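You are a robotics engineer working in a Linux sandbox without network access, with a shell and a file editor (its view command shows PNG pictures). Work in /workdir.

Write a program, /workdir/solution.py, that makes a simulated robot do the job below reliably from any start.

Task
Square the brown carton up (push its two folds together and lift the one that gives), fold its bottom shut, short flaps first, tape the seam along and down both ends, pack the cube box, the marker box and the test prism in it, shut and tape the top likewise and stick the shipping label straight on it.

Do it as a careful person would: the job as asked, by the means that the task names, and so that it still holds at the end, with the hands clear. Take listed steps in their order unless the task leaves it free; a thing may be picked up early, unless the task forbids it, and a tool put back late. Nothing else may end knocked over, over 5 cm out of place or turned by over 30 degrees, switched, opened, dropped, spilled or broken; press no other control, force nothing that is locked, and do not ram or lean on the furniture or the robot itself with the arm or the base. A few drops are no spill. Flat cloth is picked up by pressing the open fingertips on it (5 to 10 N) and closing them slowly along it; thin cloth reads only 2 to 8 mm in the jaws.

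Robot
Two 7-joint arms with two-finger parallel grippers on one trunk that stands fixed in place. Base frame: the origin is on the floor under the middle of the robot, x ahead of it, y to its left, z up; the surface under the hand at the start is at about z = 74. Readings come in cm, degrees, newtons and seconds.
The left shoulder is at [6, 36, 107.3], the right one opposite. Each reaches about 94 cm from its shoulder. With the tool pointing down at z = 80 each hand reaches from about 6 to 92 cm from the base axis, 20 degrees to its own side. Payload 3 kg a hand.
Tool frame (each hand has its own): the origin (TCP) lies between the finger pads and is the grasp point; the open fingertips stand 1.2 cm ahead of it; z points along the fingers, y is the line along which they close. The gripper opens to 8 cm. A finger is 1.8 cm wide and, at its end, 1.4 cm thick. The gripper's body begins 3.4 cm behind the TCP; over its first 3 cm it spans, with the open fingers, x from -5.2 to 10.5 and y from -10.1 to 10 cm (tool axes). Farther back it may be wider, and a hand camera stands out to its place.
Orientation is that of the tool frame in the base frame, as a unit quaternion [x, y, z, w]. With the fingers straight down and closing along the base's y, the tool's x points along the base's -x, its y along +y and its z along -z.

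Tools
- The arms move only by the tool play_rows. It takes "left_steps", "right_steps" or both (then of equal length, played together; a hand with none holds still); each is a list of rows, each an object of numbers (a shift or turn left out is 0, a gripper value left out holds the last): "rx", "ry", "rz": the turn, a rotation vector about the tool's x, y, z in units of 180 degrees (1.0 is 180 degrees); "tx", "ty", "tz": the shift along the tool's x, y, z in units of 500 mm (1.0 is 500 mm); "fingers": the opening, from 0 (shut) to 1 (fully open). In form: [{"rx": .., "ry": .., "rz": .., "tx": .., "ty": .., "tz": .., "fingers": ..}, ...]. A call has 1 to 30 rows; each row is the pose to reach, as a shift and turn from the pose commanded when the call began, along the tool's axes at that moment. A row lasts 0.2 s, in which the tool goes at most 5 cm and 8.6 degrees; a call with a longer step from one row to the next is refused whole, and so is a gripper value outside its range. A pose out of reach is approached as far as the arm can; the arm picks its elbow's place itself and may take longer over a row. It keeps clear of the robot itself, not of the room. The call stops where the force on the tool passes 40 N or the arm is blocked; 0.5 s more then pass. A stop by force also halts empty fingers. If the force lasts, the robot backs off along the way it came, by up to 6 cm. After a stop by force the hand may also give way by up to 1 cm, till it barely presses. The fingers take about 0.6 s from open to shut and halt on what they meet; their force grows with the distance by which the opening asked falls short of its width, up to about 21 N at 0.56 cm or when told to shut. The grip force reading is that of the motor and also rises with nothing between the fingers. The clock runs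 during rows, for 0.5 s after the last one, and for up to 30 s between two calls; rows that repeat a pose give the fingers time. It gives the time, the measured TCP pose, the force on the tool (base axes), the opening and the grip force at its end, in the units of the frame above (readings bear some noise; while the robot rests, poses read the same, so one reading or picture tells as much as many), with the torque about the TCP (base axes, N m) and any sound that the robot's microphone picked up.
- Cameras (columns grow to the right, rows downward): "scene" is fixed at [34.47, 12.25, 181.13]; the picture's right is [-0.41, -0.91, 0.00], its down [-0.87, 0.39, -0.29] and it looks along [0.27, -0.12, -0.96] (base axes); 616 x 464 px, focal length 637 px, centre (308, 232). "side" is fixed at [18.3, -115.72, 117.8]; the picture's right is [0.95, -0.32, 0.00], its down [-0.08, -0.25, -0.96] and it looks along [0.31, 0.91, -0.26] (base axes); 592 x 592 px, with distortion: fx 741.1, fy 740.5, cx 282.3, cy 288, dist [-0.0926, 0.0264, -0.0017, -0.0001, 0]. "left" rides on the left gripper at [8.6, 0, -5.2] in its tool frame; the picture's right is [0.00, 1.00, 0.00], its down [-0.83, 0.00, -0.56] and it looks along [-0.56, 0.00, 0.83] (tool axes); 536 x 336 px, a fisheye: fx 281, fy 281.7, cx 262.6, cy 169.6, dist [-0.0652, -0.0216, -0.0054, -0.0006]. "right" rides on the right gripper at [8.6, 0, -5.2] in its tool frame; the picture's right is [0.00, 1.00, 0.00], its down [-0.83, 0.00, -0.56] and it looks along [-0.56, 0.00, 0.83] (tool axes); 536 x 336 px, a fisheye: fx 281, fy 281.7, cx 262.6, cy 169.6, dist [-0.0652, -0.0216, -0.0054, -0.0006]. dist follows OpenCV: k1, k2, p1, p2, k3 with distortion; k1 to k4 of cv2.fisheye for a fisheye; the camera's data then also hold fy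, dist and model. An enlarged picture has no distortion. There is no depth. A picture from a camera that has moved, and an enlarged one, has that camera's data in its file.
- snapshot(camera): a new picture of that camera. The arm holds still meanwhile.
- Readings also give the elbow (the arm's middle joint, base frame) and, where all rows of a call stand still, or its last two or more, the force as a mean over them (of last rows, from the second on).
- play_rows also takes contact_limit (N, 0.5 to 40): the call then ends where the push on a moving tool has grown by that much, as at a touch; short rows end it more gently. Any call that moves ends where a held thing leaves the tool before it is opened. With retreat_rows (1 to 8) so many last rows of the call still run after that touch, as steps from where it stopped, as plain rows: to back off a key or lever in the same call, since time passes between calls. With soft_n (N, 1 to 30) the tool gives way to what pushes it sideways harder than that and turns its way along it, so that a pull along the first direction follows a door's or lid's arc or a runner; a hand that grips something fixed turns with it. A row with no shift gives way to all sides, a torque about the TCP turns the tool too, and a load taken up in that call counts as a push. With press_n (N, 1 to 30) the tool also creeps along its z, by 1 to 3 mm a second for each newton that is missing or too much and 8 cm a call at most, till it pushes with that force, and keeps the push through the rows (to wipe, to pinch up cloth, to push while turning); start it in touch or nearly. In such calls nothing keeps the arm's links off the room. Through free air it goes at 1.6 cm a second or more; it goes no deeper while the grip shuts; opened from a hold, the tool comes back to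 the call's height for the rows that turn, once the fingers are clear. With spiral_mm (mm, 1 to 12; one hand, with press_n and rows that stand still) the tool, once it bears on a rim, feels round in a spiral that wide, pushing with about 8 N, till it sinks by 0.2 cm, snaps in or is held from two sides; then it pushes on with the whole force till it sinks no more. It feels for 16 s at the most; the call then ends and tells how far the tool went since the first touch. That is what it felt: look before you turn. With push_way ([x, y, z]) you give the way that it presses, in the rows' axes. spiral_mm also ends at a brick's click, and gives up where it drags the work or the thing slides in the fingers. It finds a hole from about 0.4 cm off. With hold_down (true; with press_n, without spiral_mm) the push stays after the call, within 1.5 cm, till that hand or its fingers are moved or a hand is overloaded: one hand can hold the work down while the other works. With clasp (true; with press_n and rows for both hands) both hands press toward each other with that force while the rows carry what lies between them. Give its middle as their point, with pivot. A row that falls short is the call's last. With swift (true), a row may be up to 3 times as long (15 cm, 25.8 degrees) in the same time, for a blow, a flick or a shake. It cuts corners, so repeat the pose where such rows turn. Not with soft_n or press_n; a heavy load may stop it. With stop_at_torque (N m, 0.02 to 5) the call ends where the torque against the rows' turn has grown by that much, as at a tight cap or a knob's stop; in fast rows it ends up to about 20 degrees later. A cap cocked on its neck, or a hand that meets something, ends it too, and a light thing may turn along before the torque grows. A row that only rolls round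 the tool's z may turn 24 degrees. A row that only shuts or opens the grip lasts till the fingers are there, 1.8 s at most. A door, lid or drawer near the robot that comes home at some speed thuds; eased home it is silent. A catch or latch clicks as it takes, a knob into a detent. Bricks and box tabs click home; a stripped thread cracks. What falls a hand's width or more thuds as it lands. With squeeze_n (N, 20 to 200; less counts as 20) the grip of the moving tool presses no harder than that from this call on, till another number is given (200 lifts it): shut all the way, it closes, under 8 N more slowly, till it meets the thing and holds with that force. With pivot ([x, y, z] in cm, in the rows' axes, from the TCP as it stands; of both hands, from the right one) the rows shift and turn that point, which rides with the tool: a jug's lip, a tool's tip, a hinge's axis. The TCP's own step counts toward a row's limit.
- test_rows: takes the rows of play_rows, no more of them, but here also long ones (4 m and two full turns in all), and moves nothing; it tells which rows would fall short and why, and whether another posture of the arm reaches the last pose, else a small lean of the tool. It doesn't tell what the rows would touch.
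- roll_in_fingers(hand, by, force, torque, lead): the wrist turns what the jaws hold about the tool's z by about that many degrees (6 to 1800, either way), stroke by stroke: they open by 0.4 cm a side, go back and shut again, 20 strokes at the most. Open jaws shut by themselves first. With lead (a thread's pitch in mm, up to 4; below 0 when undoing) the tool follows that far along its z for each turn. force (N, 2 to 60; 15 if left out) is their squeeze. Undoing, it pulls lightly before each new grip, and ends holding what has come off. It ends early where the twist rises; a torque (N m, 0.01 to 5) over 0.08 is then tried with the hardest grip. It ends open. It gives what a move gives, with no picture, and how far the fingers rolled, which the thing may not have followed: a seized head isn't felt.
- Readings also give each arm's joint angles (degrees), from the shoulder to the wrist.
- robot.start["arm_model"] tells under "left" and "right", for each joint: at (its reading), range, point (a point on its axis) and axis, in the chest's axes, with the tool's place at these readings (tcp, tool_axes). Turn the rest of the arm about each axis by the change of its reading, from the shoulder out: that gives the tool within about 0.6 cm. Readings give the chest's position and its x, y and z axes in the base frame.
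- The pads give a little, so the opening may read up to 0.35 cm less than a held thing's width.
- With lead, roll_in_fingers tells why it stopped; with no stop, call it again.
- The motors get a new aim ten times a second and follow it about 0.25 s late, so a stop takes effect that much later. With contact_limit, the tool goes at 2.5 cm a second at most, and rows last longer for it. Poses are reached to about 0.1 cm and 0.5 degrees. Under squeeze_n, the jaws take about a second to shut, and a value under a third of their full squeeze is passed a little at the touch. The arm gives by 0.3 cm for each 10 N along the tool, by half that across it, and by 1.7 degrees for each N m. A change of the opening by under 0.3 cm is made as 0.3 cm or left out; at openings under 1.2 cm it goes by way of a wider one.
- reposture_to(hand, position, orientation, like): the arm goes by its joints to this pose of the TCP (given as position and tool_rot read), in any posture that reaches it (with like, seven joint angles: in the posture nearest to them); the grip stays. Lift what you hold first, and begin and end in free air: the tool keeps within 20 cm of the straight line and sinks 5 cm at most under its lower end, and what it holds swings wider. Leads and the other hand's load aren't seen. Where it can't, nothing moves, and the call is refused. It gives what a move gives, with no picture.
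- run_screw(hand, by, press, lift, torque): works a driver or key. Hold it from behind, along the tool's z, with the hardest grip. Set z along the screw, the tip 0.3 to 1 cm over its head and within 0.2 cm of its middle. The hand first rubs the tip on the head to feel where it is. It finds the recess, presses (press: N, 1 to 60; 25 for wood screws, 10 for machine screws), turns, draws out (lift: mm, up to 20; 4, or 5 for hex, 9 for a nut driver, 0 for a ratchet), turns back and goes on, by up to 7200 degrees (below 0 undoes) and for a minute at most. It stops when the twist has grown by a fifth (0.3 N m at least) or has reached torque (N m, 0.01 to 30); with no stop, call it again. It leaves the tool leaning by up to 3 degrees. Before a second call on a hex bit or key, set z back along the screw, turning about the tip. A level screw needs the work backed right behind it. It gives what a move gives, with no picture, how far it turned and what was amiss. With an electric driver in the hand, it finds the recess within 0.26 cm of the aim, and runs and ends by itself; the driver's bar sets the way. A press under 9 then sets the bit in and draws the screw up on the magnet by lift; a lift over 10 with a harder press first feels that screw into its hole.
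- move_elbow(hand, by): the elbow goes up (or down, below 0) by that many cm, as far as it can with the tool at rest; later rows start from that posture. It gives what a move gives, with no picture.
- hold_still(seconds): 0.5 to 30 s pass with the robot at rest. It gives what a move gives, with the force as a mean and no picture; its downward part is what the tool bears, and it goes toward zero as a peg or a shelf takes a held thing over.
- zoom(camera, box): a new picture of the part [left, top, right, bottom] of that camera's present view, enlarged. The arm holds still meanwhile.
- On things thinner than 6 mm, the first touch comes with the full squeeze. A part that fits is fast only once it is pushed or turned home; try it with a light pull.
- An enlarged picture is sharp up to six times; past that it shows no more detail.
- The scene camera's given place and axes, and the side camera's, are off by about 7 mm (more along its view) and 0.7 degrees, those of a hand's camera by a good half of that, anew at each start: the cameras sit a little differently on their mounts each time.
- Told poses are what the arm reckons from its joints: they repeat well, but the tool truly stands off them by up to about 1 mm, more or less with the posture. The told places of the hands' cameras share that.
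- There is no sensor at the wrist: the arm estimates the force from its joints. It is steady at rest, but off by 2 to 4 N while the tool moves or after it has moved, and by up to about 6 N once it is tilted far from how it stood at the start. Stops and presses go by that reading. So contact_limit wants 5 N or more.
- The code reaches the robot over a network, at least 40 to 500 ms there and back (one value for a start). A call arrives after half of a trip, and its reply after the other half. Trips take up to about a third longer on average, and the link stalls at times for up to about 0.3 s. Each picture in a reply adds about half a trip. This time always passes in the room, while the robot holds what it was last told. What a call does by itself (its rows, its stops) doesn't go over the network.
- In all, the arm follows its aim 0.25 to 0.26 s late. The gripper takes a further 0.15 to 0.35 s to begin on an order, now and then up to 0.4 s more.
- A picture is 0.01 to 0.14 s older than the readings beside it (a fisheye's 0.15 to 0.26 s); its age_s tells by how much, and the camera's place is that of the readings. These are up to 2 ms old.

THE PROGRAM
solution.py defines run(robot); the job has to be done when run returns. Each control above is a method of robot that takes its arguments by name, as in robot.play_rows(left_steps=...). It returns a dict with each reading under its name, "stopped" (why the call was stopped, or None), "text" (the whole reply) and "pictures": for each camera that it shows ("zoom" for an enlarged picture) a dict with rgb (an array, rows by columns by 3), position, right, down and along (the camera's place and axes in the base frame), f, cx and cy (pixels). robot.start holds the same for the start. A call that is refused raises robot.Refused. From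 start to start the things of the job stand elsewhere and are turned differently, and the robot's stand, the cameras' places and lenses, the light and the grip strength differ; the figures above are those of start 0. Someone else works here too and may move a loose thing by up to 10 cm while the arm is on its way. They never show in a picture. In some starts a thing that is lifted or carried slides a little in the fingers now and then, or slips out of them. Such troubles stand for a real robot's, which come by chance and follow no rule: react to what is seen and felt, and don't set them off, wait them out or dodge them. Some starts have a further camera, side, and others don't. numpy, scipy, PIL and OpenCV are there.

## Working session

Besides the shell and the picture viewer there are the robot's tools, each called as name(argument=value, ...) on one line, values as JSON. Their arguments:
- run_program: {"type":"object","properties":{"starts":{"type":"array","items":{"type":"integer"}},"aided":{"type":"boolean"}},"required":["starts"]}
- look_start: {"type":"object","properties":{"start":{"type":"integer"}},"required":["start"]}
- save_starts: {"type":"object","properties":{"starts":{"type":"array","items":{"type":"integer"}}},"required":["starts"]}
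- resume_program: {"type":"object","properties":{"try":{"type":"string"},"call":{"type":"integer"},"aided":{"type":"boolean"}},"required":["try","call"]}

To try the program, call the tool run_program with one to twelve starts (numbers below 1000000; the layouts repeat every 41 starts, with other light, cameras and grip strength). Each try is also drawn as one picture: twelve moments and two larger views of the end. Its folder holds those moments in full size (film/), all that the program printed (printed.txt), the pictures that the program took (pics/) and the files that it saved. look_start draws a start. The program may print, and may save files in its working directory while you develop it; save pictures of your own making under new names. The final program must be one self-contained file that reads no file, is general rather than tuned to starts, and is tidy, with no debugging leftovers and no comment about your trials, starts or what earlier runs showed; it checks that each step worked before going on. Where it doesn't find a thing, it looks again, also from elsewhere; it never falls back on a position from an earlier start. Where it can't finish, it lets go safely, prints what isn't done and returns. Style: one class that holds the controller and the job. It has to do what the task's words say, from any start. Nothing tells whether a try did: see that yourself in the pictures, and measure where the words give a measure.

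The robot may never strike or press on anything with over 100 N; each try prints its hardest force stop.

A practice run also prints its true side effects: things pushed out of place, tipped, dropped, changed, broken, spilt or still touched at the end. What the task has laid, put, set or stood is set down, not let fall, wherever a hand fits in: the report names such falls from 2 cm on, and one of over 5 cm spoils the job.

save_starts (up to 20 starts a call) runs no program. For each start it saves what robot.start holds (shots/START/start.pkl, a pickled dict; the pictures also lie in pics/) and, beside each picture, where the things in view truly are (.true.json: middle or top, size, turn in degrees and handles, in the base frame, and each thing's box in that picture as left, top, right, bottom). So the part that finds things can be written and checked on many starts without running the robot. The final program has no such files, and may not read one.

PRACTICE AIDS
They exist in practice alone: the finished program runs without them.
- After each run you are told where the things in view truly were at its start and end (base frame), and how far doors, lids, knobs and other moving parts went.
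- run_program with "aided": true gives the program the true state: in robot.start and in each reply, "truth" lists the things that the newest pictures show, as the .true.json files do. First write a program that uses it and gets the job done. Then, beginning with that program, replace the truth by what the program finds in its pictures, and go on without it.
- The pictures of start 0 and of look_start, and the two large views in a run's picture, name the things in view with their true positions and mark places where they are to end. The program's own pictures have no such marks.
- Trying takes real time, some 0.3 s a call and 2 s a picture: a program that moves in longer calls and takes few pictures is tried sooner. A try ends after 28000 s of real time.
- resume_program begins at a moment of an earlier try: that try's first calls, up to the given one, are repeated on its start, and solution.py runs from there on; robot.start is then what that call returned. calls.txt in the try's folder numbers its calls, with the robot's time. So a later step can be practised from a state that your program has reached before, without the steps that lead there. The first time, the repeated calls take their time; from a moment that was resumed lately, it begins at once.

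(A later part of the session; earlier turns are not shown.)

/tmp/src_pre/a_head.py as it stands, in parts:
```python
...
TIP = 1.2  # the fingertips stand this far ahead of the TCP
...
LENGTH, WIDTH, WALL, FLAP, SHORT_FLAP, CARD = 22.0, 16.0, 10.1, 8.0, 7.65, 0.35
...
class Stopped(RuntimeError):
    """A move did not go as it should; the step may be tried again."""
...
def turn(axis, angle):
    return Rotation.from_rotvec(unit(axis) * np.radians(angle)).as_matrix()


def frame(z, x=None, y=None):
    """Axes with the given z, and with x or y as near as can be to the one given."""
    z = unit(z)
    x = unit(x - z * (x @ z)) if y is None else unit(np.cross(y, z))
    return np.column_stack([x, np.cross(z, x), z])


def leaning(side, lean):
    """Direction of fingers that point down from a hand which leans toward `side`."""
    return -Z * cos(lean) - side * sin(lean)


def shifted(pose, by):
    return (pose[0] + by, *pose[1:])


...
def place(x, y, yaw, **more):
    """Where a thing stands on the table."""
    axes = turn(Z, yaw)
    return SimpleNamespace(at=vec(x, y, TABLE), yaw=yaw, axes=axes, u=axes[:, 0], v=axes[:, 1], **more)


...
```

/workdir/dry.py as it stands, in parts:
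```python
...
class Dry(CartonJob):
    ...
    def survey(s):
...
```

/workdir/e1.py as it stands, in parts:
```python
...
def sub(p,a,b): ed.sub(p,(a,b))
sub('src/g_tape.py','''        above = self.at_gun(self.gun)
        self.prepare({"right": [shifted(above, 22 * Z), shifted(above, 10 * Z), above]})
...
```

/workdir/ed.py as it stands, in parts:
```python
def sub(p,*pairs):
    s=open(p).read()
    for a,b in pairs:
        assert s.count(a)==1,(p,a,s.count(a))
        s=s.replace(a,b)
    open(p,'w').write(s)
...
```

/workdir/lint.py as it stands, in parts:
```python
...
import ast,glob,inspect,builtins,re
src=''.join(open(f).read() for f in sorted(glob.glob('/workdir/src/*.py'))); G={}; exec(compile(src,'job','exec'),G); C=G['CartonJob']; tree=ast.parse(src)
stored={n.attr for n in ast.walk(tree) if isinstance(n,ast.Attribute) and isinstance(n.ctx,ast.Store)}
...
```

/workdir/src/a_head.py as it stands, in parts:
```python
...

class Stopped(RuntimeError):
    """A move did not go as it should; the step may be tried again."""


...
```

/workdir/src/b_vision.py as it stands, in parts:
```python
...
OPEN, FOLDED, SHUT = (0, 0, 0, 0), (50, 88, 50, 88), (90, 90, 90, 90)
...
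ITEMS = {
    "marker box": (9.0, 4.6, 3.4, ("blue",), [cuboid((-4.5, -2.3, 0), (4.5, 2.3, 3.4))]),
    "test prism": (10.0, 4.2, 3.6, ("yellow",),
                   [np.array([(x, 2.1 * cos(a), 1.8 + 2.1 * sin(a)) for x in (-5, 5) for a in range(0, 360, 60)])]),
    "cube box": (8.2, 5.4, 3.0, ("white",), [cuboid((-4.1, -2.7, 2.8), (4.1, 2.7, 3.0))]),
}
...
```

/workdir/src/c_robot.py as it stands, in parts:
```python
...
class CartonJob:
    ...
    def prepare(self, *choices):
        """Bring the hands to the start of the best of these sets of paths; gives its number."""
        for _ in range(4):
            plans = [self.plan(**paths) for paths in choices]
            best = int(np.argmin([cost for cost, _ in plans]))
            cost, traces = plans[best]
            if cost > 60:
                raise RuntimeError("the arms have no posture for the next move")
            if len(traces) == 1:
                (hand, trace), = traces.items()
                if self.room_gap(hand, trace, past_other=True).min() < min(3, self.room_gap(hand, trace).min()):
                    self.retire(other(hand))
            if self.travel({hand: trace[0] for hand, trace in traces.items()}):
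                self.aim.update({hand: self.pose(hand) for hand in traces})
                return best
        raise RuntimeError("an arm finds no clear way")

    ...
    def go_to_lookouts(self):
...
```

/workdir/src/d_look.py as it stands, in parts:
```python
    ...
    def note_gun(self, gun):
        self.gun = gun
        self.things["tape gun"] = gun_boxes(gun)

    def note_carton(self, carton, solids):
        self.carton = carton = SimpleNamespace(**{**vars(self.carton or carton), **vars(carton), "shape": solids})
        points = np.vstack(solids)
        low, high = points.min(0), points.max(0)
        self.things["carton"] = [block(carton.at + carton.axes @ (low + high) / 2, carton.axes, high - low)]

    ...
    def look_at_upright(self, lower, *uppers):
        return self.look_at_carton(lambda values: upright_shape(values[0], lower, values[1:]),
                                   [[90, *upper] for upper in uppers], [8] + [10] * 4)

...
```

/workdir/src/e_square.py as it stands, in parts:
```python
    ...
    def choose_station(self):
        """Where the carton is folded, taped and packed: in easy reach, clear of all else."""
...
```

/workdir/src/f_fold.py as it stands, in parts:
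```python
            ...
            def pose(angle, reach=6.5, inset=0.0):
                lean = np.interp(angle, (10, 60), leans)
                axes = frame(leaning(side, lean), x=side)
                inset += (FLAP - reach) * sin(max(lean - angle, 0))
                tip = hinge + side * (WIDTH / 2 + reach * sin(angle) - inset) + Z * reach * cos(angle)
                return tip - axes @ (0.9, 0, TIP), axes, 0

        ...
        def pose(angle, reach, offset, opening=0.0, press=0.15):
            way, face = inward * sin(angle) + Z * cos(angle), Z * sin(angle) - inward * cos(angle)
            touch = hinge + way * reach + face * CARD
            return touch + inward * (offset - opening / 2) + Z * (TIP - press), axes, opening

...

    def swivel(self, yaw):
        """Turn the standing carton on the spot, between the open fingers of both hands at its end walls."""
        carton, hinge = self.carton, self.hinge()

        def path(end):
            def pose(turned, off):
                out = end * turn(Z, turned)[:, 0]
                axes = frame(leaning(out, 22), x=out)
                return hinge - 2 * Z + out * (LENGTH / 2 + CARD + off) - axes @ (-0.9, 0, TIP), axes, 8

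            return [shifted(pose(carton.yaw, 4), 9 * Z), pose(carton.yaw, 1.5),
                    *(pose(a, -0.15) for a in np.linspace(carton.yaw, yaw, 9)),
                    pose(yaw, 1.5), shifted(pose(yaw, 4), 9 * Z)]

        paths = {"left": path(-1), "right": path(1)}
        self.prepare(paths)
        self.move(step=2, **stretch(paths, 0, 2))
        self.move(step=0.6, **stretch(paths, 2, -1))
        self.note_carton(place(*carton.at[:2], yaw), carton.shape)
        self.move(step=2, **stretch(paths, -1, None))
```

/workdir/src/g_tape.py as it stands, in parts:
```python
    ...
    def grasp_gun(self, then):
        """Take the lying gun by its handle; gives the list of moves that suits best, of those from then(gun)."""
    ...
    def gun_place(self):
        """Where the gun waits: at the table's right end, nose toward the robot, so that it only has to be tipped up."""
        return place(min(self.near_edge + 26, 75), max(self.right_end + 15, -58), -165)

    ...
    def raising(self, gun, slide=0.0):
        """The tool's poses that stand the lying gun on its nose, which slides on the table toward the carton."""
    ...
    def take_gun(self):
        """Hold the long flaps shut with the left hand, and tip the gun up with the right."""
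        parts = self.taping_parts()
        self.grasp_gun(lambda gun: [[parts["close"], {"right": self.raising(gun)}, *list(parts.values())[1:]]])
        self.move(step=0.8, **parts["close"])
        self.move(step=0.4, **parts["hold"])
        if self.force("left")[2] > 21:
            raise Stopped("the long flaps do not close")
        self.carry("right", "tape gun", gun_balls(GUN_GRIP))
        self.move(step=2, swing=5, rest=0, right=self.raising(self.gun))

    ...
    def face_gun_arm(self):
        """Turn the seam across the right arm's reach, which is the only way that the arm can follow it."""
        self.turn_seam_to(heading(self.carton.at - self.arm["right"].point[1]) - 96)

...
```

```bash
cd /workdir; ls -ld --time-style=+%H:%M:%S old/*0[789]* | awk '{print $6,$7}' | tail -24; for d in runs/093* runs/077* runs/085* runs/089*; do echo $d $(stat -c '%w' $d | cut -c12-19) $(stat -c '%y' $d/printed.txt | cut -c12-19) $(wc -l < $d/calls.txt); done; cat dry.py; cat runs/098_start153/printed.txt; sed -n 1,24p src/e_square.py
```

```text
08:53:00 old/final_094.py
09:17:37 old/final_098.py
20:17:59 old/src_070
20:38:44 old/src_071
22:03:00 old/src_072
23:30:25 old/src_077
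00:30:18 old/src_080
01:24:27 old/src_080b
01:30:45 old/src_081
02:23:53 old/src_082
03:31:56 old/src_083
04:58:25 old/src_084
06:07:37 old/src_090
06:23:57 old/src_092
08:06:44 old/src_094
09:17:37 old/src_098
runs/093_start10 07:27:56 07:55:08 412
runs/093_start128 07:27:55 07:49:59 377
runs/093_start140 07:27:55 07:50:46 346
runs/093_start17 07:28:21 07:56:08 427
runs/093_start4 07:27:56 07:53:30 391
runs/093_start9 07:28:19 07:52:58 412
runs/077_start1 23:31:31 23:42:16 148
runs/077_start11 23:32:01 00:05:37 517
runs/077_start13 23:31:27 00:07:48 497
runs/077_start24 23:31:31 00:07:26 508
runs/077_start32 23:31:57 23:51:04 306
runs/077_start39 23:31:30 00:10:57 536
runs/077_start5 23:32:02 23:52:24 337
runs/077_start6 23:32:02 00:06:49 552
runs/085_start122 04:24:45 04:53:34 511
runs/089_start69 05:15:08 05:48:02 472
"""kinematic dry run over layouts: python dry.py 0 1 2"""
from vt import *
import sys, json, traceback
from lay import truth
def table(n):
    import json
    f=f'shots/{n}/pics/000_scene'; d=json.load(open(f+'.json')); im=cv2.imread(f+'.png')[:,:,::-1].astype(float)+4
    v=CartonJob.view_of({**d,'rgb':im}); return v
TAB=json.load(open('tab.json'))
class Refused(Exception): pass
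class Dry(CartonJob):
    def __init__(s,n):
        r=R0(n); r.Refused=Refused; CartonJob.__init__(s,r); s.now=dict(s.now); s.T=truth(n); s.n=n; s.notes=[]; s.op={'left':8,'right':8}; s.stage=''; s.legs=0
    def note(s,t):
        t=f'{s.stage}:{t}'
        if t not in s.notes: s.notes.append(t)
    def opening(s,h): return s.op[h]
    def force(s,h): s.fl=not getattr(s,'fl',0); return Z*0
    def wait(s,t): pass
    def picture(s,*a): return None
    def call(s,c,**a):
        if c=='move_elbow':
            if getattr(s,'loud',0): print('elbow',a,s.lastplan[0],s.lastplan[1][a['hand']][0].round())
            setq(s,a['hand'],s.lastplan[1][a['hand']][0]); return
        assert c=='reposture_to',c; setq(s,a['hand'],a['like']); s.legs+=1; return {'stopped':None}
    def try_move(s,step=3.5,swing=7.5,rest=2,options=None,**paths):
        who=sys._getframe(1); who=who.f_back if who.f_code.co_name=='move' else who; name=who.f_code.co_name; name+=':'+who.f_locals['name'] if name=='play' else ''
        count=max(map(len,paths.values())); paths={h:[s.aim[h],*p]+[p[-1]]*(count-len(p)) for h,p in paths.items()}
        for h,p in in_steps(paths,3,7).items():
            tr,short=follow(s.arm[h],s.joints(h)[None],p)
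            if short[0]>.6: s.note(f'{name} {h} short {short[0]:.0f}')
            balls=arm_balls(s.arm[h],tr[:,0]); 
            for k,bx in s.things.items():
                if k in('carton','label') or k=='tape gun' and name in('grasp_gun','slide_gun','withdraw','grip','lay_gun_down','take_gun','release_gun') or k=='feeder' and name in('take_label','grip') and s.stage=='label' or k==getattr(s,'item',0): continue
                g=np.min([distance_to(balls,b)-s.arm[h].radius for b in bx],0)
                if g.min()<-.2: s.note(f'{name} {h} ball{g.min(0).argmin()} {k} {g.min():.0f}')
            setq(s,h,tr[-1,0]); s.aim[h]=p[-1][:2]
            if getattr(s,'loud',0)==h: print(name,p[-1][0].round(),tr[-1,0].round().astype(int),short.round(1))
            if len(p[-1])>2: s.op[h]=p[-1][2]
        s.sounds.append('rip')
        if name=='grip' and s.op['right']==0: s.op['right']=2.15
        if name=='grip' and s.op['left']==0 and s.stage=='pack': s.op['left']=ITEMS[s.item][1]
    def prepare(s,*ch):
        s.costs=[]; who=sys._getframe(1).f_code.co_name
        try: return CartonJob.prepare(s,*ch)
        finally:
            if min(s.costs)>22: s.note(f'{who} cost {min(s.costs):.0f}')
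    def plan(s,keep=None,**p):
        s.lastplan=r=CartonJob.plan(s,keep,**p); s.costs=getattr(s,'costs',[])+[r[0]]; return r
    def clasp(s,goals,*a):
        f=s.force; k=[0]
        def force(h): k[0]+=1; return s.carton.u*(-20 if k[0]==3 else 0)
        s.force=force; CartonJob.clasp(s,goals,*a); del s.force
    def survey(s):
        T=s.T; s.near_edge,s.left_end,s.right_end,lx,ly,lyaw=TAB[str(s.n)]
        s.station=place(max(55,s.near_edge+15),-10,STATION_YAW); s.note_leaflet(place(lx,ly,lyaw))
        g=T.get('red tape gun') or dict(handles=[[s.near_edge+15,-45,0]],yaw=0); s.note_gun(place(*g['handles'][0][:2],g['yaw']))
        c=T['brown carton']; s.note_carton(place(*c['centre'][:2],c['yaw'],opening=2),lying_shape(2))
        l=T['shipping label']; s.note_label(place(*l['centre'][:2],l['yaw']-90))
        for k in ITEMS:
            if k in T: s.note_item(k,place(*T[k]['centre'][:2],T[k]['yaw']+90*(k=='test prism')))
            else: s.note('no '+k)
        s.gun_home=s.gun; s.home=dict(s.items); s.lookout_views(None)
    def lookout_views(s,*a,**k): s.go_to_lookouts(); return []
    def look_at_carton(s,shape,extras,spread):
        s.lookout_views(); c=s.carton; e=extras[0]; c=place(*c.at[:2],c.yaw,opening=e[0],flaps=np.array(e[1:],float)); s.note_carton(c,shape(e)); return c
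    def find_gun(s,v): s.gun.score=1; return s.gun
    def gun_slide(s): return 0.0
    def carton_has_moved(s): return False
    def find_label(s,v): return s.label
    def find_item(s,v,name): return s.items.get(name) or s.home[name]
    def drag_item(s,name,way):
        a=s.items[name].at; CartonJob.drag_item(s,name,way); s.note(f'DRAG {name[:4]} {(s.items[name].at-a)[:2].round()} {way[-1].yaw-way[0].yaw:.0f}')
    def pack_item(s,name):
        s.item=name
        if name in s.home: CartonJob.pack_item(s,name)
        s.item=0
    def bare_stretches(s):
        top=s.hinge()+CARD*Z
        for hand,end in zip(HANDS,(-1,1)):
            out=end*s.carton.u; s.prepare(*({hand:[(top+13*side+17*Z,frame(leaning(side,5),x=side))]} for side in (turn(Z,by)@out for by in (0,-15,15))))
        return 0
    def lies_in_carton(s,name):
        c=s.carton; s.prepare({"left":[(c.at-2*c.v+33*Z,frame(leaning(c.v,25),x=-c.v))]}); return True
    def label_skew(s): s.lookout_views(); return 0
def dry(n,until=None):
    j=Dry(n); t0=time.time()
    for name,step in zip("survey room square stand splay short long tape turn pack short2 long2 tape2 label tidy".split(),j.steps().values()):
        j.stage=name
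        if name==until: return j
        try: step()
        except Exception as e:
            j.note('FAIL '+(str(e) if isinstance(e,RuntimeError) else repr(e)[:100])+' in '+'>'.join(f.name for f in traceback.extract_tb(e.__traceback__)[1:5]))
            j.held=dict.fromkeys(HANDS)
            for h in HANDS: j.carry(h); setq(j,h,j.lookout_posture(h,j.station.at))
            if name in('room','square','stand','turn'): break
    print(n,'xe',j.near_edge,'st',j.station.at[:2],'legs',j.legs,'cpu %.0f'%(time.time()-t0),' | '.join(j.notes),flush=True)
    return j
if __name__=='__main__':
    for n in sys.argv[1:]: dry(int(n))
Stopped, as the arms have no posture for the next move. Not done: tape the top; stick the label on; put the tape gun back.
    # ------------------------------------------------------------ making room

    def footprint_gap(self, spot, low, high, boxes):
        """Least gap between a rectangle about a place on the table and the boxes."""
        grid = np.stack(np.meshgrid(np.linspace(low[0], high[0], 14), np.linspace(low[1], high[1], 10), [1.0]), -1)
        points = spot.at + grid.reshape(-1, 3) @ spot.axes.T
        return min(distance_to(points, box).min() for box in boxes)

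    def choose_station(self):
        """Where the carton is folded, taped and packed: in easy reach, clear of all else."""
        boxes = self.boxes("carton")

        def cost(spot):
            x, y, _ = spot.at
            crowd = 16.5 - min(distance_to(spot.at + Z, box) for box in boxes)
            home = 16 - min(distance_to(spot.at + Z, box) for box in gun_boxes(self.gun_home))
            behind = 23 - (self.leaflet.at - spot.at) @ self.leaflet.u if self.leaflet else 0
            edge = self.near_edge + 14 - x
            reach = (x - 54) ** 2 / 60 + ((x - 54) / 7) ** 4 + (y + 13 - 0.75 * max(x - 54, 0)) ** 2 / 30
            return sum(max(lack, 0) ** 2 for lack in (crowd, home, behind / 2, edge / 2)) + reach

        rows = self.near_edge + np.arange(10.5, 32, 1.5)
        self.station = min((place(x, y, STATION_YAW) for x in rows for y in range(-19, -4, 2)), key=cost)
```

```bash
cd /workdir; grep -n "^class Stopped" -A2 src/*.py; python - <<'E'
from ed import sub
import glob,re
f=[p for p in glob.glob('src/*.py') if 'class Stopped' in open(p).read()][0]
s=open(f).read()
s=s.replace('class Stopped(','class NoPosture(RuntimeError):\n    """The arms cannot follow a path from any posture."""\n\n\nclass Stopped(',1); open(f,'w').write(s)
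sub('src/c_robot.py',('raise RuntimeError("the arms have no posture','raise NoPosture("the arms have no posture'))
sub('src/f_fold.py',
('''def swivel(self, yaw):
        """Turn the standing carton on the spot, between the open fingers of both hands at its end walls."""
        carton, hinge = self.carton, self.hinge()
''','''def swivel(self, yaw, push=0.0):
        """Turn the standing carton, and push it along its seam, between the open fingers at its end walls."""
        carton, hinge, shift = self.carton, self.hinge(), push * self.carton.u
'''),
('''            def pose(turned, off):
                out = end * turn(Z, turned)[:, 0]
                axes = frame(leaning(out, 22), x=out)
                return hinge - 2 * Z + out * (LENGTH / 2 + CARD + off) - axes @ (-0.9, 0, TIP), axes, 8

            return [shifted(pose(carton.yaw, 4), 9 * Z), pose(carton.yaw, 1.5),
                    *(pose(a, -0.15) for a in np.linspace(carton.yaw, yaw, 9)),
                    pose(yaw, 1.5), shifted(pose(yaw, 4), 9 * Z)]
''','''            def pose(share, off):
                out = end * turn(Z, carton.yaw + share * (yaw - carton.yaw))[:, 0]
                axes = frame(leaning(out, 22), x=out)
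                tip = hinge + share * shift - 2 * Z + out * (LENGTH / 2 + CARD + off)
                return tip - axes @ (-0.9, 0, TIP), axes, 8

            return [shifted(pose(0, 4), 9 * Z), pose(0, 1.5), *(pose(share, -0.15) for share in np.linspace(0, 1, 9)),
                    pose(1, 1.5), shifted(pose(1, 4), 9 * Z)]
'''),
('self.note_carton(place(*carton.at[:2], yaw), carton.shape)','self.note_carton(place(*(carton.at + shift)[:2], yaw), carton.shape)'))
sub('src/g_tape.py',
('''        self.grasp_gun(lambda gun: [[parts["close"], {"right": self.raising(gun)}, *list(parts.values())[1:]]])
''','''        try:
            self.grasp_gun(lambda gun: [[parts["close"], {"right": self.raising(gun)}, *list(parts.values())[1:]]])
        except NoPosture:
            self.swivel(self.carton.yaw, (self.station.at - self.carton.at) @ self.carton.u)
            self.look_at_upright(self.lower, self.carton.flaps)
            raise Stopped("the carton stood out of the gun's reach") from None
'''))
E
./mk final; python lint.py | tail -5; cat > x20.py <<'E'
from dry import *
j=Dry(153%41); j.survey(); j.choose_station(); print(j.station.at)
j.lower=SHUT
j.note_carton(place(56,-23,-83,opening=90,flaps=np.array([60.,80,60,80])),j.carton.shape); j.things.pop('carton',None)
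for k in ITEMS: j.things.pop(k,None)
j.note_gun(j.gun_place()); j.look_at_upright=lambda *a:j.carton; j.go_to_lookouts()
for i in range(2):
    try: j.take_gun(); print('taken',j.carton.at,j.carton.yaw,j.notes); break
    except Stopped as e: print(e,j.carton.at,j.notes); j.face_gun_arm()
E
timeout 25 python x20.py
```

```text
src/a_head.py:27:class Stopped(RuntimeError):
src/a_head.py-28-    """A move did not go as it should; the step may be tried again."""
src/a_head.py-29-
lint done 2416 lines, longest 120
[ 57.83 -15.    74.  ]
the carton stood out of the gun's reach [ 55.06 -15.34  74.  ] [':grasp_gun cost 87']
taken [ 55.06 -15.34  74.  ] -73.15996030350203 [':grasp_gun cost 87']
```

run_program(starts=[162,163,164,165,166,167,168])

```text
start 162: the program ran to its end; ended at 1355 s after 544 calls; force stops 0; side effects: none; picture: runs/099_start162/film.png
truly, at the start (base frame, cm): brown carton middle [50.7, -6.7, 74.2], turned -37.0 degrees; cube box middle [59.2, 30.7, 75.5], turned -15.0 degrees; brown carton inside top [48.0, -10.3, 82.3], turned -37.0 degrees; marker box middle [41.6, 15.1, 75.7], turned 25.0 degrees; test prism middle [42.1, 33.9, 75.8], turned -173.0 degrees; shipping label middle [62.5, 14.2, 81.5], turned -65.0 degrees; brown carton back wall middle [63.4, -16.3, 75.1], turned to 178.0 degrees (shut 90.0, open 0.0); brown carton back top flap middle [68.9, -9.1, 75.1], turned to 0.0 degrees (shut 90.0, open 0.0); brown carton back bottom flap middle [57.9, -23.6, 75.1], turned to 0.0 degrees (shut 90.0, open 0.0); brown carton left wall middle [48.2, -4.9, 74.8], turned to 2.0 degrees (shut 90.0, open 0.0); brown carton front top flap middle [56.2, 0.6, 74.2], turned to 0.0 degrees (shut 90.0, open 0.0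); label feeder middle [64.8, 15.3, 77.7], turned -65.0 degrees; brown carton right bottom flap middle [60.5, -25.1, 74.5], turned to -0.0 degrees (shut 90.0, open 0.0); brown carton left top flap middle [53.5, 2.1, 74.8], turned to 0.0 degrees (shut 90.0, open 0.0); brown carton front bottom flap middle [45.1, -14.0, 74.2], turned to 0.0 degrees (shut 90.0, open 0.0); brown carton left bottom flap middle [43.0, -11.9, 74.8], turned to 0.0 degrees (shut 90.0, open 0.0)
truly, at the end (base frame, cm): brown carton middle [58.7, -13.0, 79.2], turned -71.0 degrees; cube box middle [49.1, -8.4, 76.2], turned -168.0 degrees; brown carton inside top [51.0, -15.6, 74.8], turned -71.0 degrees; marker box middle [50.9, -15.9, 76.2], turned -171.0 degrees; test prism middle [51.2, -15.5, 79.7], turned 101.0 degrees; shipping label middle [54.8, -14.4, 84.5], turned -162.0 degrees; brown carton right top flap middle [53.2, -22.6, 83.9], turned to 90.0 degrees (shut 90.0, open 0.0); brown carton back top flap middle [47.2, -17.4, 84.3], turned to 89.9 degrees (shut 90.0, open 0.0); brown carton left top flap middle [48.9, -9.1, 83.9], turned to 89.9 degrees (shut 90.0, open 0.0); brown carton left wall middle [47.5, -5.3, 79.2], turned to 88.1 degrees (shut 90.0, open 0.0); brown carton back wall middle [43.4, -18.7, 79.3], turned to 91.9 degrees (shut 90.0, open 0.0); brown carton right wall middle [54.6, -26.5, 79.2], turned to 88.1 degrees (shut 90.0, open 0.0); brown carton front top flap middle [54.9, -14.3, 84.3], turned to 90.2 degrees (shut 90.0, open 0.0); red tape gun middle [55.3, -46.6, 76.9], turned 10.0 degrees; brown carton right bottom flap middle [53.2, -22.6, 74.6], turned to 89.7 degrees (shut 90.0, open 0.0)
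truly, parts that move: brown carton back wall turns from 90 (shut) to 0 (open) degrees: 178 at the start, 45 to 178 on the way, 91.9 at the end; brown carton back top flap turns from 90 (shut) to 0 (open) degrees: 0 at the start, -88.9 to 90.3 on the way, 89.9 at the end; brown carton back bottom flap turns from 90 (shut) to 0 (open) degrees: 0 at the start, -94.5 to 90.3 on the way, 89.9 at the end; brown carton left wall turns from 90 (shut) to 0 (open) degrees: 2 at the start, 2 to 135 on the way, 88.1 at the end; brown carton front top flap turns from 90 (shut) to 0 (open) degrees: 0 at the start, -92.9 to 90.3 on the way, 90.2 at the end; brown carton right bottom flap turns from 90 (shut) to 0 (open) degrees: -0 at the start, -0 to 149.6 on the way, 89.7 at the end; brown carton left top flap turns from 90 (shut) to 0 (open) degrees: 0 at the start, 0 to 139.6 on the way, 89.9 at the end; brown carton front bottom flap turns from 90 (shut) to 0 (open) degrees: 0 at the start, -90 to 90.4 on the way, 89.9 at the end
The carton is packed, taped and labelled.

start 163: the program ran to its end; ended at 1321 s after 527 calls; force stops 0; side effects: none; picture: runs/099_start163/film.png
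truly, at the start (base frame, cm): brown carton middle [55.0, 7.3, 74.2], turned -74.0 degrees; cube box middle [43.2, 25.7, 75.5], turned -100.0 degrees; brown carton inside top [50.7, 6.0, 82.3], turned -74.0 degrees; marker box middle [44.2, 44.8, 75.7], turned 163.0 degrees; test prism middle [53.4, 26.2, 75.8], turned -44.0 degrees; shipping label middle [60.2, 40.5, 81.5], turned -80.0 degrees; brown carton back top flap middle [68.3, -5.5, 75.1], turned to 0.0 degrees (shut 90.0, open 0.0); brown carton back wall middle [59.5, -8.1, 75.1], turned to 178.0 degrees (shut 90.0, open 0.0); brown carton right top flap middle [68.7, -8.5, 74.5], turned to -0.0 degrees (shut 90.0, open 0.0); label feeder middle [62.7, 40.9, 77.7], turned -80.0 degrees; leaflet middle [90.6, -3.6, 87.3], turned -92.0 degrees; brown carton right wall middle [60.3, -11.0, 74.5], turned to 2.0 degrees (shut 90.0, open 0.0); brown carton front top flap middle [63.8, 9.8, 74.2], turned to 0.0 degrees (shut 90.0, open 0.0); brown carton left top flap middle [62.6, 12.6, 74.8], turned to 0.0 degrees (shut 90.0, open 0.0); brown carton left wall middle [54.2, 10.1, 74.8], turned to 2.0 degrees (shut 90.0, open 0.0); brown carton back bottom flap middle [50.7, -10.6, 75.1], turned to 0.0 degrees (shut 90.0, open 0.0)
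truly, at the end (base frame, cm): brown carton middle [59.8, -13.7, 79.3], turned -73.0 degrees; cube box middle [49.4, -8.7, 76.2], turned 18.0 degrees; brown carton inside top [52.0, -16.1, 74.8], turned -73.0 degrees; marker box middle [51.2, -16.6, 76.1], turned -172.0 degrees; test prism middle [51.4, -16.2, 79.6], turned -81.0 degrees; shipping label middle [55.8, -14.3, 84.5], turned -164.0 degrees; brown carton right top flap middle [54.0, -23.2, 83.8], turned to 91.1 degrees (shut 90.0, open 0.0); brown carton back top flap middle [48.2, -17.7, 84.3], turned to 89.9 degrees (shut 90.0, open 0.0); brown carton left top flap middle [50.1, -9.5, 83.9], turned to 89.9 degrees (shut 90.0, open 0.0); brown carton back wall middle [44.3, -18.9, 79.2], turned to 91.8 degrees (shut 90.0, open 0.0); brown carton right wall middle [55.3, -27.0, 79.2], turned to 88.2 degrees (shut 90.0, open 0.0); brown carton left wall middle [48.8, -5.6, 79.2], turned to 88.2 degrees (shut 90.0, open 0.0); brown carton front top flap middle [55.9, -14.9, 84.3], turned to 90.2 degrees (shut 90.0, open 0.0); red tape gun middle [57.8, -41.9, 76.9], turned 8.0 degrees; brown carton right bottom flap middle [54.0, -23.2, 74.6], turned to 89.7 degrees (shut 90.0, open 0.0)
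truly, parts that move: brown carton back top flap turns from 90 (shut) to 0 (open) degrees: 0 at the start, -89.8 to 90.3 on the way, 89.9 at the end; brown carton back wall turns from 90 (shut) to 0 (open) degrees: 178 at the start, 45 to 178 on the way, 91.8 at the end; brown carton right top flap turns from 90 (shut) to 0 (open) degrees: -0 at the start, -3.3 to 151.7 on the way, 91.1 at the end; brown carton right wall turns from 90 (shut) to 0 (open) degrees: 2 at the start, 2 to 135 on the way, 88.2 at the end; brown carton front top flap turns from 90 (shut) to 0 (open) degrees: 0 at the start, -91.8 to 90.3 on the way, 90.2 at the end; brown carton left top flap turns from 90 (shut) to 0 (open) degrees: 0 at the start, 0 to 139.7 on the way, 89.9 at the end; brown carton left wall turns from 90 (shut) to 0 (open) degrees: 2 at the start, 2 to 135 on the way, 88.2 at the end; brown carton back bottom flap turns from 90 (shut) to 0 (open) degrees: 0 at the start, -92.3 to 90.3 on the way, 89.9 at the end
The carton is packed, taped and labelled.

start 164: the program ran to its end; ended at 1303 s after 527 calls; force stops 0; side effects: none; picture: runs/099_start164/film.png
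truly, at the start (base frame, cm): brown carton middle [59.2, -11.2, 74.2], turned -86.0 degrees; cube box middle [45.8, 42.3, 75.5], turned -3.0 degrees; brown carton inside top [54.8, -11.6, 82.3], turned -86.0 degrees; marker box middle [51.3, 20.2, 75.7], turned 110.0 degrees; test prism middle [58.3, 35.9, 75.8], turned 150.0 degrees; shipping label middle [71.8, 23.9, 81.5], turned -61.0 degrees; brown carton back wall middle [60.4, -27.2, 75.1], turned to 178.0 degrees (shut 90.0, open 0.0); brown carton back bottom flap middle [51.3, -27.9, 75.1], turned to 0.0 degrees (shut 90.0, open 0.0); label feeder middle [74.1, 25.1, 77.7], turned -61.0 degrees; brown carton right wall middle [60.7, -30.2, 74.5], turned to 2.0 degrees (shut 90.0, open 0.0); brown carton right bottom flap middle [51.9, -30.8, 74.5], turned to -0.0 degrees (shut 90.0, open 0.0); brown carton back top flap middle [69.5, -26.5, 75.1], turned to 0.0 degrees (shut 90.0, open 0.0); brown carton left wall middle [59.0, -8.2, 74.8], turned to 2.0 degrees (shut 90.0, open 0.0); brown carton front bottom flap middle [50.1, -11.9, 74.2], turned to 0.0 degrees (shut 90.0, open 0.0); brown carton right top flap middle [69.4, -29.5, 74.5], turned to -0.0 degrees (shut 90.0, open 0.0); brown carton left bottom flap middle [50.3, -8.9, 74.8], turned to 0.0 degrees (shut 90.0, open 0.0)
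truly, at the end (base frame, cm): brown carton middle [59.5, -12.2, 79.3], turned -73.0 degrees; cube box middle [50.0, -7.4, 76.2], turned 9.0 degrees; brown carton inside top [51.7, -14.6, 74.8], turned -73.0 degrees; marker box middle [51.3, -15.1, 76.2], turned -174.0 degrees; test prism middle [50.9, -15.6, 79.8], turned 95.0 degrees; shipping label middle [55.7, -14.0, 84.5], turned -163.0 degrees; brown carton right top flap middle [53.7, -21.7, 83.9], turned to 90.0 degrees (shut 90.0, open 0.0); brown carton left top flap middle [49.8, -8.0, 83.9], turned to 90.0 degrees (shut 90.0, open 0.0); brown carton back top flap middle [47.9, -16.3, 84.3], turned to 89.9 degrees (shut 90.0, open 0.0); brown carton left wall middle [48.5, -4.2, 79.2], turned to 88.2 degrees (shut 90.0, open 0.0); brown carton right wall middle [55.0, -25.5, 79.2], turned to 88.2 degrees (shut 90.0, open 0.0); brown carton back wall middle [44.0, -17.5, 79.2], turned to 91.8 degrees (shut 90.0, open 0.0); brown carton front top flap middle [55.6, -13.4, 84.3], turned to 90.2 degrees (shut 90.0, open 0.0); red tape gun middle [57.7, -45.0, 76.9], turned 9.0 degrees
truly, parts that move: brown carton back wall turns from 90 (shut) to 0 (open) degrees: 178 at the start, 45 to 178 on the way, 91.8 at the end; brown carton back bottom flap turns from 90 (shut) to 0 (open) degrees: 0 at the start, -93.6 to 90.3 on the way, 90 at the end; brown carton right wall turns from 90 (shut) to 0 (open) degrees: 2 at the start, 2 to 135 on the way, 88.2 at the end; brown carton right bottom flap turns from 90 (shut) to 0 (open) degrees: -0 at the start, -0 to 151.1 on the way, 89.7 at the end; brown carton back top flap turns from 90 (shut) to 0 (open) degrees: 0 at the start, -89.7 to 90.3 on the way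, 89.9 at the end; brown carton left wall turns from 90 (shut) to 0 (open) degrees: 2 at the start, 2 to 135 on the way, 88.2 at the end; brown carton front bottom flap turns from 90 (shut) to 0 (open) degrees: 0 at the start, -90.4 to 90.4 on the way, 90 at the end; brown carton right top flap turns from 90 (shut) to 0 (open) degrees: -0 at the start, -4.7 to 147.7 on the way, 90 at the end
The carton is packed, taped and labelled.

start 165: the program ran to its end; ended at 1270 s after 539 calls; force stops 0; side effects: none; picture: runs/099_start165/film.png
truly, at the start (base frame, cm): brown carton middle [64.1, -9.7, 74.2], turned -77.0 degrees; cube box middle [60.9, 10.4, 75.5], turned 113.0 degrees; brown carton inside top [59.8, -10.7, 82.3], turned -77.0 degrees; marker box middle [77.5, 16.1, 75.7], turned -13.0 degrees; test prism middle [61.5, 29.4, 75.8], turned 125.0 degrees; shipping label middle [75.8, 30.3, 81.5], turned -108.0 degrees; brown carton back bottom flap middle [58.9, -27.3, 75.1], turned to 0.0 degrees (shut 90.0, open 0.0); brown carton back wall middle [67.8, -25.2, 75.1], turned to 178.0 degrees (shut 90.0, open 0.0); brown carton right bottom flap middle [59.9, -30.2, 74.5], turned to -0.0 degrees (shut 90.0, open 0.0); brown carton right wall middle [68.5, -28.2, 74.5], turned to 2.0 degrees (shut 90.0, open 0.0); brown carton back top flap middle [76.7, -23.1, 75.1], turned to 0.0 degrees (shut 90.0, open 0.0); brown carton right top flap middle [77.0, -26.2, 74.5], turned to -0.0 degrees (shut 90.0, open 0.0); brown carton front bottom flap middle [55.2, -11.8, 74.2], turned to 0.0 degrees (shut 90.0, open 0.0); brown carton left bottom flap middle [54.9, -8.7, 74.8], turned to 0.0 degrees (shut 90.0, open 0.0);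 brown carton left wall middle [63.4, -6.7, 74.8], turned to 2.0 degrees (shut 90.0, open 0.0); label feeder middle [78.3, 29.5, 77.7], turned -108.0 degrees
truly, at the end (base frame, cm): brown carton middle [68.7, -11.8, 79.2], turned -75.0 degrees; cube box middle [58.9, -6.2, 76.2], turned 16.0 degrees; brown carton inside top [60.8, -14.0, 74.8], turned -75.0 degrees; marker box middle [59.9, -14.5, 76.2], turned -175.0 degrees; test prism middle [59.8, -14.5, 79.7], turned -84.0 degrees; shipping label middle [64.5, -13.4, 84.5], turned -165.0 degrees; brown carton right top flap middle [62.6, -21.1, 83.9], turned to 90.8 degrees (shut 90.0, open 0.0); brown carton back top flap middle [56.9, -15.5, 84.3], turned to 89.9 degrees (shut 90.0, open 0.0); brown carton left top flap middle [59.0, -7.3, 83.9], turned to 89.9 degrees (shut 90.0, open 0.0); brown carton right wall middle [63.8, -25.0, 79.2], turned to 88.3 degrees (shut 90.0, open 0.0); brown carton back wall middle [53.0, -16.6, 79.2], turned to 91.7 degrees (shut 90.0, open 0.0); brown carton left wall middle [57.8, -3.5, 79.2], turned to 88.3 degrees (shut 90.0, open 0.0); brown carton front top flap middle [64.7, -12.9, 84.3], turned to 90.2 degrees (shut 90.0, open 0.0); brown carton right bottom flap middle [62.6, -21.1, 74.5], turned to 89.7 degrees (shut 90.0, open 0.0)
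truly, parts that move: brown carton back bottom flap turns from 90 (shut) to 0 (open) degrees: 0 at the start, -93.2 to 90.3 on the way, 90 at the end; brown carton back wall turns from 90 (shut) to 0 (open) degrees: 178 at the start, 45 to 178 on the way, 91.7 at the end; brown carton right bottom flap turns from 90 (shut) to 0 (open) degrees: -0 at the start, -0 to 151.1 on the way, 89.7 at the end; brown carton right wall turns from 90 (shut) to 0 (open) degrees: 2 at the start, 2 to 135 on the way, 88.3 at the end; brown carton back top flap turns from 90 (shut) to 0 (open) degrees: 0 at the start, -89.1 to 90.3 on the way, 89.9 at the end; brown carton right top flap turns from 90 (shut) to 0 (open) degrees: -0 at the start, -3.1 to 151.2 on the way, 90.8 at the end; brown carton front bottom flap turns from 90 (shut) to 0 (open) degrees: 0 at the start, -89.9 to 90.3 on the way, 90 at the end; brown carton left bottom flap turns from 90 (shut) to 0 (open) degrees: 0 at the start, 0 to 151.5 on the way, 89.7 at the end
The carton is packed, taped and labelled.

start 166: the program ran to its end; ended at 1480 s after 576 calls; force stops 0; side effects: none; picture: runs/099_start166/film.png
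truly, at the start (base frame, cm): brown carton middle [50.3, -9.2, 74.2], turned -108.0 degrees; cube box middle [36.7, 33.3, 75.5], turned 165.0 degrees; brown carton inside top [46.1, -7.8, 82.3], turned -108.0 degrees; marker box middle [45.9, 14.4, 75.7], turned 22.0 degrees; test prism middle [33.2, 14.3, 75.8], turned -94.0 degrees; shipping label middle [58.0, 20.0, 81.5], turned -90.0 degrees; label feeder middle [60.6, 20.0, 77.7], turned -90.0 degrees; leaflet middle [81.4, -17.0, 87.3], turned -90.0 degrees; brown carton left top flap middle [59.6, -9.1, 74.8], turned to 0.0 degrees (shut 90.0, open 0.0); brown carton front top flap middle [59.0, -12.1, 74.2], turned to 0.0 degrees (shut 90.0, open 0.0); brown carton back top flap middle [54.0, -27.3, 75.1], turned to 0.0 degrees (shut 90.0, open 0.0); brown carton left bottom flap middle [43.0, -3.6, 74.8], turned to 0.0 degrees (shut 90.0, open 0.0); brown carton left wall middle [51.3, -6.4, 74.8], turned to 2.0 degrees (shut 90.0, open 0.0); brown carton right top flap middle [52.7, -30.0, 74.5], turned to -0.0 degrees (shut 90.0, open 0.0); brown carton back wall middle [45.3, -24.4, 75.1], turned to 178.0 degrees (shut 90.0, open 0.0); brown carton front bottom flap middle [41.6, -6.4, 74.2], turned to 0.0 degrees (shut 90.0, open 0.0)
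truly, at the end (base frame, cm): brown carton middle [55.0, -13.7, 79.3], turned -72.0 degrees; cube box middle [44.4, -8.7, 76.2], turned -162.0 degrees; brown carton inside top [47.2, -16.1, 74.8], turned -72.0 degrees; marker box middle [46.8, -16.6, 76.2], turned -173.0 degrees; test prism middle [46.5, -16.6, 79.8], turned -82.0 degrees; shipping label middle [51.0, -14.9, 84.5], turned -163.0 degrees; brown carton right top flap middle [49.3, -23.2, 83.9], turned to 90.5 degrees (shut 90.0, open 0.0); brown carton back top flap middle [43.4, -17.9, 84.3], turned to 89.9 degrees (shut 90.0, open 0.0); brown carton left top flap middle [45.2, -9.6, 83.9], turned to 89.9 degrees (shut 90.0, open 0.0); brown carton back wall middle [39.5, -19.1, 79.2], turned to 91.9 degrees (shut 90.0, open 0.0); brown carton right wall middle [50.6, -27.0, 79.2], turned to 88.1 degrees (shut 90.0, open 0.0); brown carton left wall middle [43.9, -5.7, 79.2], turned to 88.1 degrees (shut 90.0, open 0.0); brown carton front top flap middle [51.1, -14.9, 84.3], turned to 90.2 degrees (shut 90.0, open 0.0); red tape gun middle [44.4, -48.3, 76.9], turned 6.0 degrees; brown carton right bottom flap middle [49.3, -23.2, 74.6], turned to 89.7 degrees (shut 90.0, open 0.0)
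truly, parts that move: brown carton left top flap turns from 90 (shut) to 0 (open) degrees: 0 at the start, 0 to 139.7 on the way, 89.9 at the end; brown carton front top flap turns from 90 (shut) to 0 (open) degrees: 0 at the start, -93.1 to 90.3 on the way, 90.2 at the end; brown carton back top flap turns from 90 (shut) to 0 (open) degrees: 0 at the start, -88.9 to 90.3 on the way, 89.9 at the end; brown carton left bottom flap turns from 90 (shut) to 0 (open) degrees: 0 at the start, 0 to 151.6 on the way, 89.7 at the end; brown carton left wall turns from 90 (shut) to 0 (open) degrees: 2 at the start, 2 to 135 on the way, 88.1 at the end; brown carton right top flap turns from 90 (shut) to 0 (open) degrees: -0 at the start, -3.1 to 150.6 on the way, 90.5 at the end; brown carton back wall turns from 90 (shut) to 0 (open) degrees: 178 at the start, 45 to 178 on the way, 91.9 at the end; brown carton front bottom flap turns from 90 (shut) to 0 (open) degrees: 0 at the start, -90.4 to 90.4 on the way, 89.9 at the end
The carton is packed, taped and labelled.

start 167: the program ran to its end; ended at 1338 s after 510 calls; force stops 0; side effects: none; picture: runs/099_start167/film.png
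truly, at the start (base frame, cm): brown carton middle [63.9, -3.4, 74.2], turned -103.0 degrees; cube box middle [50.4, 22.4, 75.5], turned -137.0 degrees; brown carton inside top [59.6, -2.4, 82.3], turned -103.0 degrees; marker box middle [62.3, 21.8, 75.7], turned 10.0 degrees; test prism middle [64.7, 32.7, 75.8], turned -98.0 degrees; shipping label middle [77.8, 23.3, 81.5], turned -125.0 degrees; brown carton back bottom flap middle [51.4, -16.9, 75.1], turned to 0.0 degrees (shut 90.0, open 0.0); brown carton front bottom flap middle [55.0, -1.3, 74.2], turned to 0.0 degrees (shut 90.0, open 0.0); brown carton left bottom flap middle [56.1, 1.5, 74.8], turned to 0.0 degrees (shut 90.0, open 0.0); brown carton right bottom flap middle [51.1, -19.9, 74.5], turned to -0.0 degrees (shut 90.0, open 0.0); brown carton back wall middle [60.3, -18.9, 75.1], turned to 178.0 degrees (shut 90.0, open 0.0); brown carton left wall middle [64.6, -0.4, 74.8], turned to 2.0 degrees (shut 90.0, open 0.0); brown carton right wall middle [59.6, -21.9, 74.5], turned to 2.0 degrees (shut 90.0, open 0.0); label feeder middle [80.0, 21.8, 77.7], turned -125.0 degrees; brown carton back top flap middle [69.2, -21.0, 75.1], turned to 0.0 degrees (shut 90.0, open 0.0); brown carton left top flap middle [73.1, -2.4, 74.8], turned to 0.0 degrees (shut 90.0, open 0.0)
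truly, at the end (base frame, cm): brown carton middle [61.7, -11.6, 79.3], turned -73.0 degrees; cube box middle [51.2, -6.7, 76.2], turned -164.0 degrees; brown carton inside top [53.9, -14.0, 74.8], turned -73.0 degrees; marker box middle [53.2, -14.5, 76.1], turned 9.0 degrees; test prism middle [53.2, -14.1, 79.6], turned -82.0 degrees; shipping label middle [57.7, -12.8, 84.5], turned -163.0 degrees; brown carton right top flap middle [55.9, -21.1, 83.9], turned to 89.9 degrees (shut 90.0, open 0.0); brown carton back top flap middle [50.1, -15.7, 84.3], turned to 89.9 degrees (shut 90.0, open 0.0); brown carton left top flap middle [51.9, -7.4, 83.9], turned to 89.9 degrees (shut 90.0, open 0.0); brown carton right wall middle [57.3, -24.9, 79.3], turned to 88.2 degrees (shut 90.0, open 0.0); brown carton back wall middle [46.2, -16.9, 79.2], turned to 91.8 degrees (shut 90.0, open 0.0); brown carton left wall middle [50.6, -3.6, 79.3], turned to 88.2 degrees (shut 90.0, open 0.0); brown carton front top flap middle [57.8, -12.8, 84.3], turned to 90.2 degrees (shut 90.0, open 0.0); brown carton right bottom flap middle [55.9, -21.1, 74.6], turned to 89.7 degrees (shut 90.0, open 0.0)
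truly, parts that move: brown carton back bottom flap turns from 90 (shut) to 0 (open) degrees: 0 at the start, -94.9 to 90.3 on the way, 89.9 at the end; brown carton front bottom flap turns from 90 (shut) to 0 (open) degrees: 0 at the start, -90.2 to 90.3 on the way, 89.9 at the end; brown carton left bottom flap turns from 90 (shut) to 0 (open) degrees: 0 at the start, 0 to 154.3 on the way, 89.7 at the end; brown carton right bottom flap turns from 90 (shut) to 0 (open) degrees: -0 at the start, -0 to 152.5 on the way, 89.7 at the end; brown carton back wall turns from 90 (shut) to 0 (open) degrees: 178 at the start, 45 to 178 on the way, 91.8 at the end; brown carton left wall turns from 90 (shut) to 0 (open) degrees: 2 at the start, 2 to 135 on the way, 88.2 at the end; brown carton right wall turns from 90 (shut) to 0 (open) degrees: 2 at the start, 2 to 135 on the way, 88.2 at the end; brown carton back top flap turns from 90 (shut) to 0 (open) degrees: 0 at the start, -88.8 to 90.3 on the way, 89.9 at the end
The carton is packed, taped and labelled.

start 168: the program ran to its end; ended at 1435 s after 520 calls; force stops 0; side effects: none; picture: runs/099_start168/film.png
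truly, at the start (base frame, cm): brown carton middle [57.4, -10.2, 74.2], turned -95.0 degrees; cube box middle [47.9, 9.3, 75.5], turned -156.0 degrees; brown carton inside top [53.0, -9.8, 82.3], turned -95.0 degrees; marker box middle [66.4, 10.6, 75.7], turned -156.0 degrees; test prism middle [50.7, 27.2, 75.8], turned 147.0 degrees; shipping label middle [72.4, 24.3, 81.5], turned -97.0 degrees; brown carton back bottom flap middle [46.8, -25.3, 75.1], turned to 0.0 degrees (shut 90.0, open 0.0); brown carton back wall middle [55.9, -26.1, 75.1], turned to 178.0 degrees (shut 90.0, open 0.0); brown carton right bottom flap middle [47.0, -28.3, 74.5], turned to -0.0 degrees (shut 90.0, open 0.0); brown carton front bottom flap middle [48.3, -9.3, 74.2], turned to 0.0 degrees (shut 90.0, open 0.0); brown carton back top flap middle [65.0, -27.0, 75.1], turned to 0.0 degrees (shut 90.0, open 0.0); brown carton left bottom flap middle [49.0, -6.4, 74.8], turned to 0.0 degrees (shut 90.0, open 0.0); brown carton left wall middle [57.7, -7.2, 74.8], turned to 2.0 degrees (shut 90.0, open 0.0); brown carton front top flap middle [66.5, -11.0, 74.2], turned to 0.0 degrees (shut 90.0, open 0.0); brown carton left top flap middle [66.4, -8.0, 74.8], turned to 0.0 degrees (shut 90.0, open 0.0); label feeder middle [75.0, 24.0, 77.7], turned -97.0 degrees
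truly, at the end (base frame, cm): brown carton middle [58.8, -13.1, 79.3], turned -72.0 degrees; cube box middle [48.5, -8.1, 76.2], turned -162.0 degrees; brown carton inside top [51.0, -15.6, 74.8], turned -72.0 degrees; marker box middle [50.7, -16.0, 76.1], turned 9.0 degrees; test prism middle [50.7, -15.0, 79.6], turned 99.0 degrees; shipping label middle [54.7, -14.1, 84.5], turned -163.0 degrees; brown carton right top flap middle [53.2, -22.6, 83.9], turned to 89.9 degrees (shut 90.0, open 0.0); brown carton back top flap middle [47.3, -17.3, 84.3], turned to 89.9 degrees (shut 90.0, open 0.0); brown carton left top flap middle [49.0, -9.0, 83.9], turned to 89.9 degrees (shut 90.0, open 0.0); brown carton left wall middle [47.7, -5.2, 79.2], turned to 88.2 degrees (shut 90.0, open 0.0); brown carton back wall middle [43.4, -18.6, 79.2], turned to 91.8 degrees (shut 90.0, open 0.0); brown carton right wall middle [54.5, -26.5, 79.2], turned to 88.2 degrees (shut 90.0, open 0.0); brown carton front top flap middle [54.9, -14.3, 84.3], turned to 90.2 degrees (shut 90.0, open 0.0); brown carton right bottom flap middle [53.2, -22.6, 74.6], turned to 89.7 degrees (shut 90.0, open 0.0)
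truly, parts that move: brown carton back bottom flap turns from 90 (shut) to 0 (open) degrees: 0 at the start, -94.4 to 90.3 on the way, 89.9 at the end; brown carton back wall turns from 90 (shut) to 0 (open) degrees: 178 at the start, 45 to 178 on the way, 91.8 at the end; brown carton right bottom flap turns from 90 (shut) to 0 (open) degrees: -0 at the start, -0 to 150.4 on the way, 89.7 at the end; brown carton front bottom flap turns from 90 (shut) to 0 (open) degrees: 0 at the start, -89.7 to 90.3 on the way, 89.9 at the end; brown carton back top flap turns from 90 (shut) to 0 (open) degrees: 0 at the start, -89 to 90.3 on the way, 89.9 at the end; brown carton left bottom flap turns from 90 (shut) to 0 (open) degrees: 0 at the start, 0 to 152.2 on the way, 89.7 at the end; brown carton left wall turns from 90 (shut) to 0 (open) degrees: 2 at the start, 2 to 135 on the way, 88.2 at the end; brown carton front top flap turns from 90 (shut) to 0 (open) degrees: 0 at the start, -91.8 to 90.3 on the way, 90.2 at the end
The carton is packed, taped and labelled.
```

```bash
cd /workdir; cp solution.py old/final_099.py; cat endpics.py; timeout 30 python endpics.py 099; ls runs/099_start166/pics | grep png | tr '\n' ' '
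```

```text
import glob,cv2,numpy as np,sys
ims=[]
for d in sorted(glob.glob(f'runs/{sys.argv[1]}_start*')):
    z=sorted(glob.glob(f'{d}/pics/*zoom.png'))[-2:]
    im=np.hstack([cv2.resize(cv2.imread(f),(320,200)) for f in z]); cv2.putText(im,d.split('start')[1],(5,20),0,.7,(0,255,255),2); ims.append(im)
if len(ims)%2: ims.append(ims[0]*0)
cv2.imwrite('v/a.png',np.vstack([np.hstack(ims[i:i+2]) for i in range(0,len(ims),2)]))
000_left.png 000_right.png 000_scene.png 000_side.png 002_left.png 003_right.png 006_left.png 007_right.png 012_left.png 013_right.png 018_right.png 075_right.png 082_zoom.png 084_zoom.png 099_zoom.png 100_zoom.png 122_zoom.png 123_zoom.png 137_zoom.png 138_zoom.png 152_zoom.png 153_zoom.png 165_zoom.png 166_zoom.png 182_zoom.png 183_zoom.png 199_zoom.png 200_zoom.png 216_zoom.png 217_zoom.png 228_zoom.png 229_zoom.png 232_right.png 245_right.png 247_right.png 272_right.png 284_zoom.png 285_zoom.png 288_left.png 291_right.png 308_zoom.png 309_zoom.png 323_zoom.png 324_zoom.png 336_zoom.png 337_zoom.png 342_left.png 351_zoom.png 366_zoom.png 367_zoom.png 370_left.png 376_left.png 385_zoom.png 395_zoom.png 396_zoom.png 399_left.png 404_left.png 414_zoom.png 423_zoom.png 424_zoom.png 427_left.png 445_zoom.png 446_zoom.png 460_zoom.png 461_zoom.png 476_zoom.png 477_zoom.png 498_zoom.png 499_zoom.png 510_zoom.png 511_zoom.png 514_right.png 529_right.png 531_right.png 552_right.png 564_zoom.png 565_zoom.png 568_left.png 571_right.png 574_left.png 610_zoom.png 611_zoom.png 613_zoom.png 614_zoom.png 617_right.png 632_right.png 
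```

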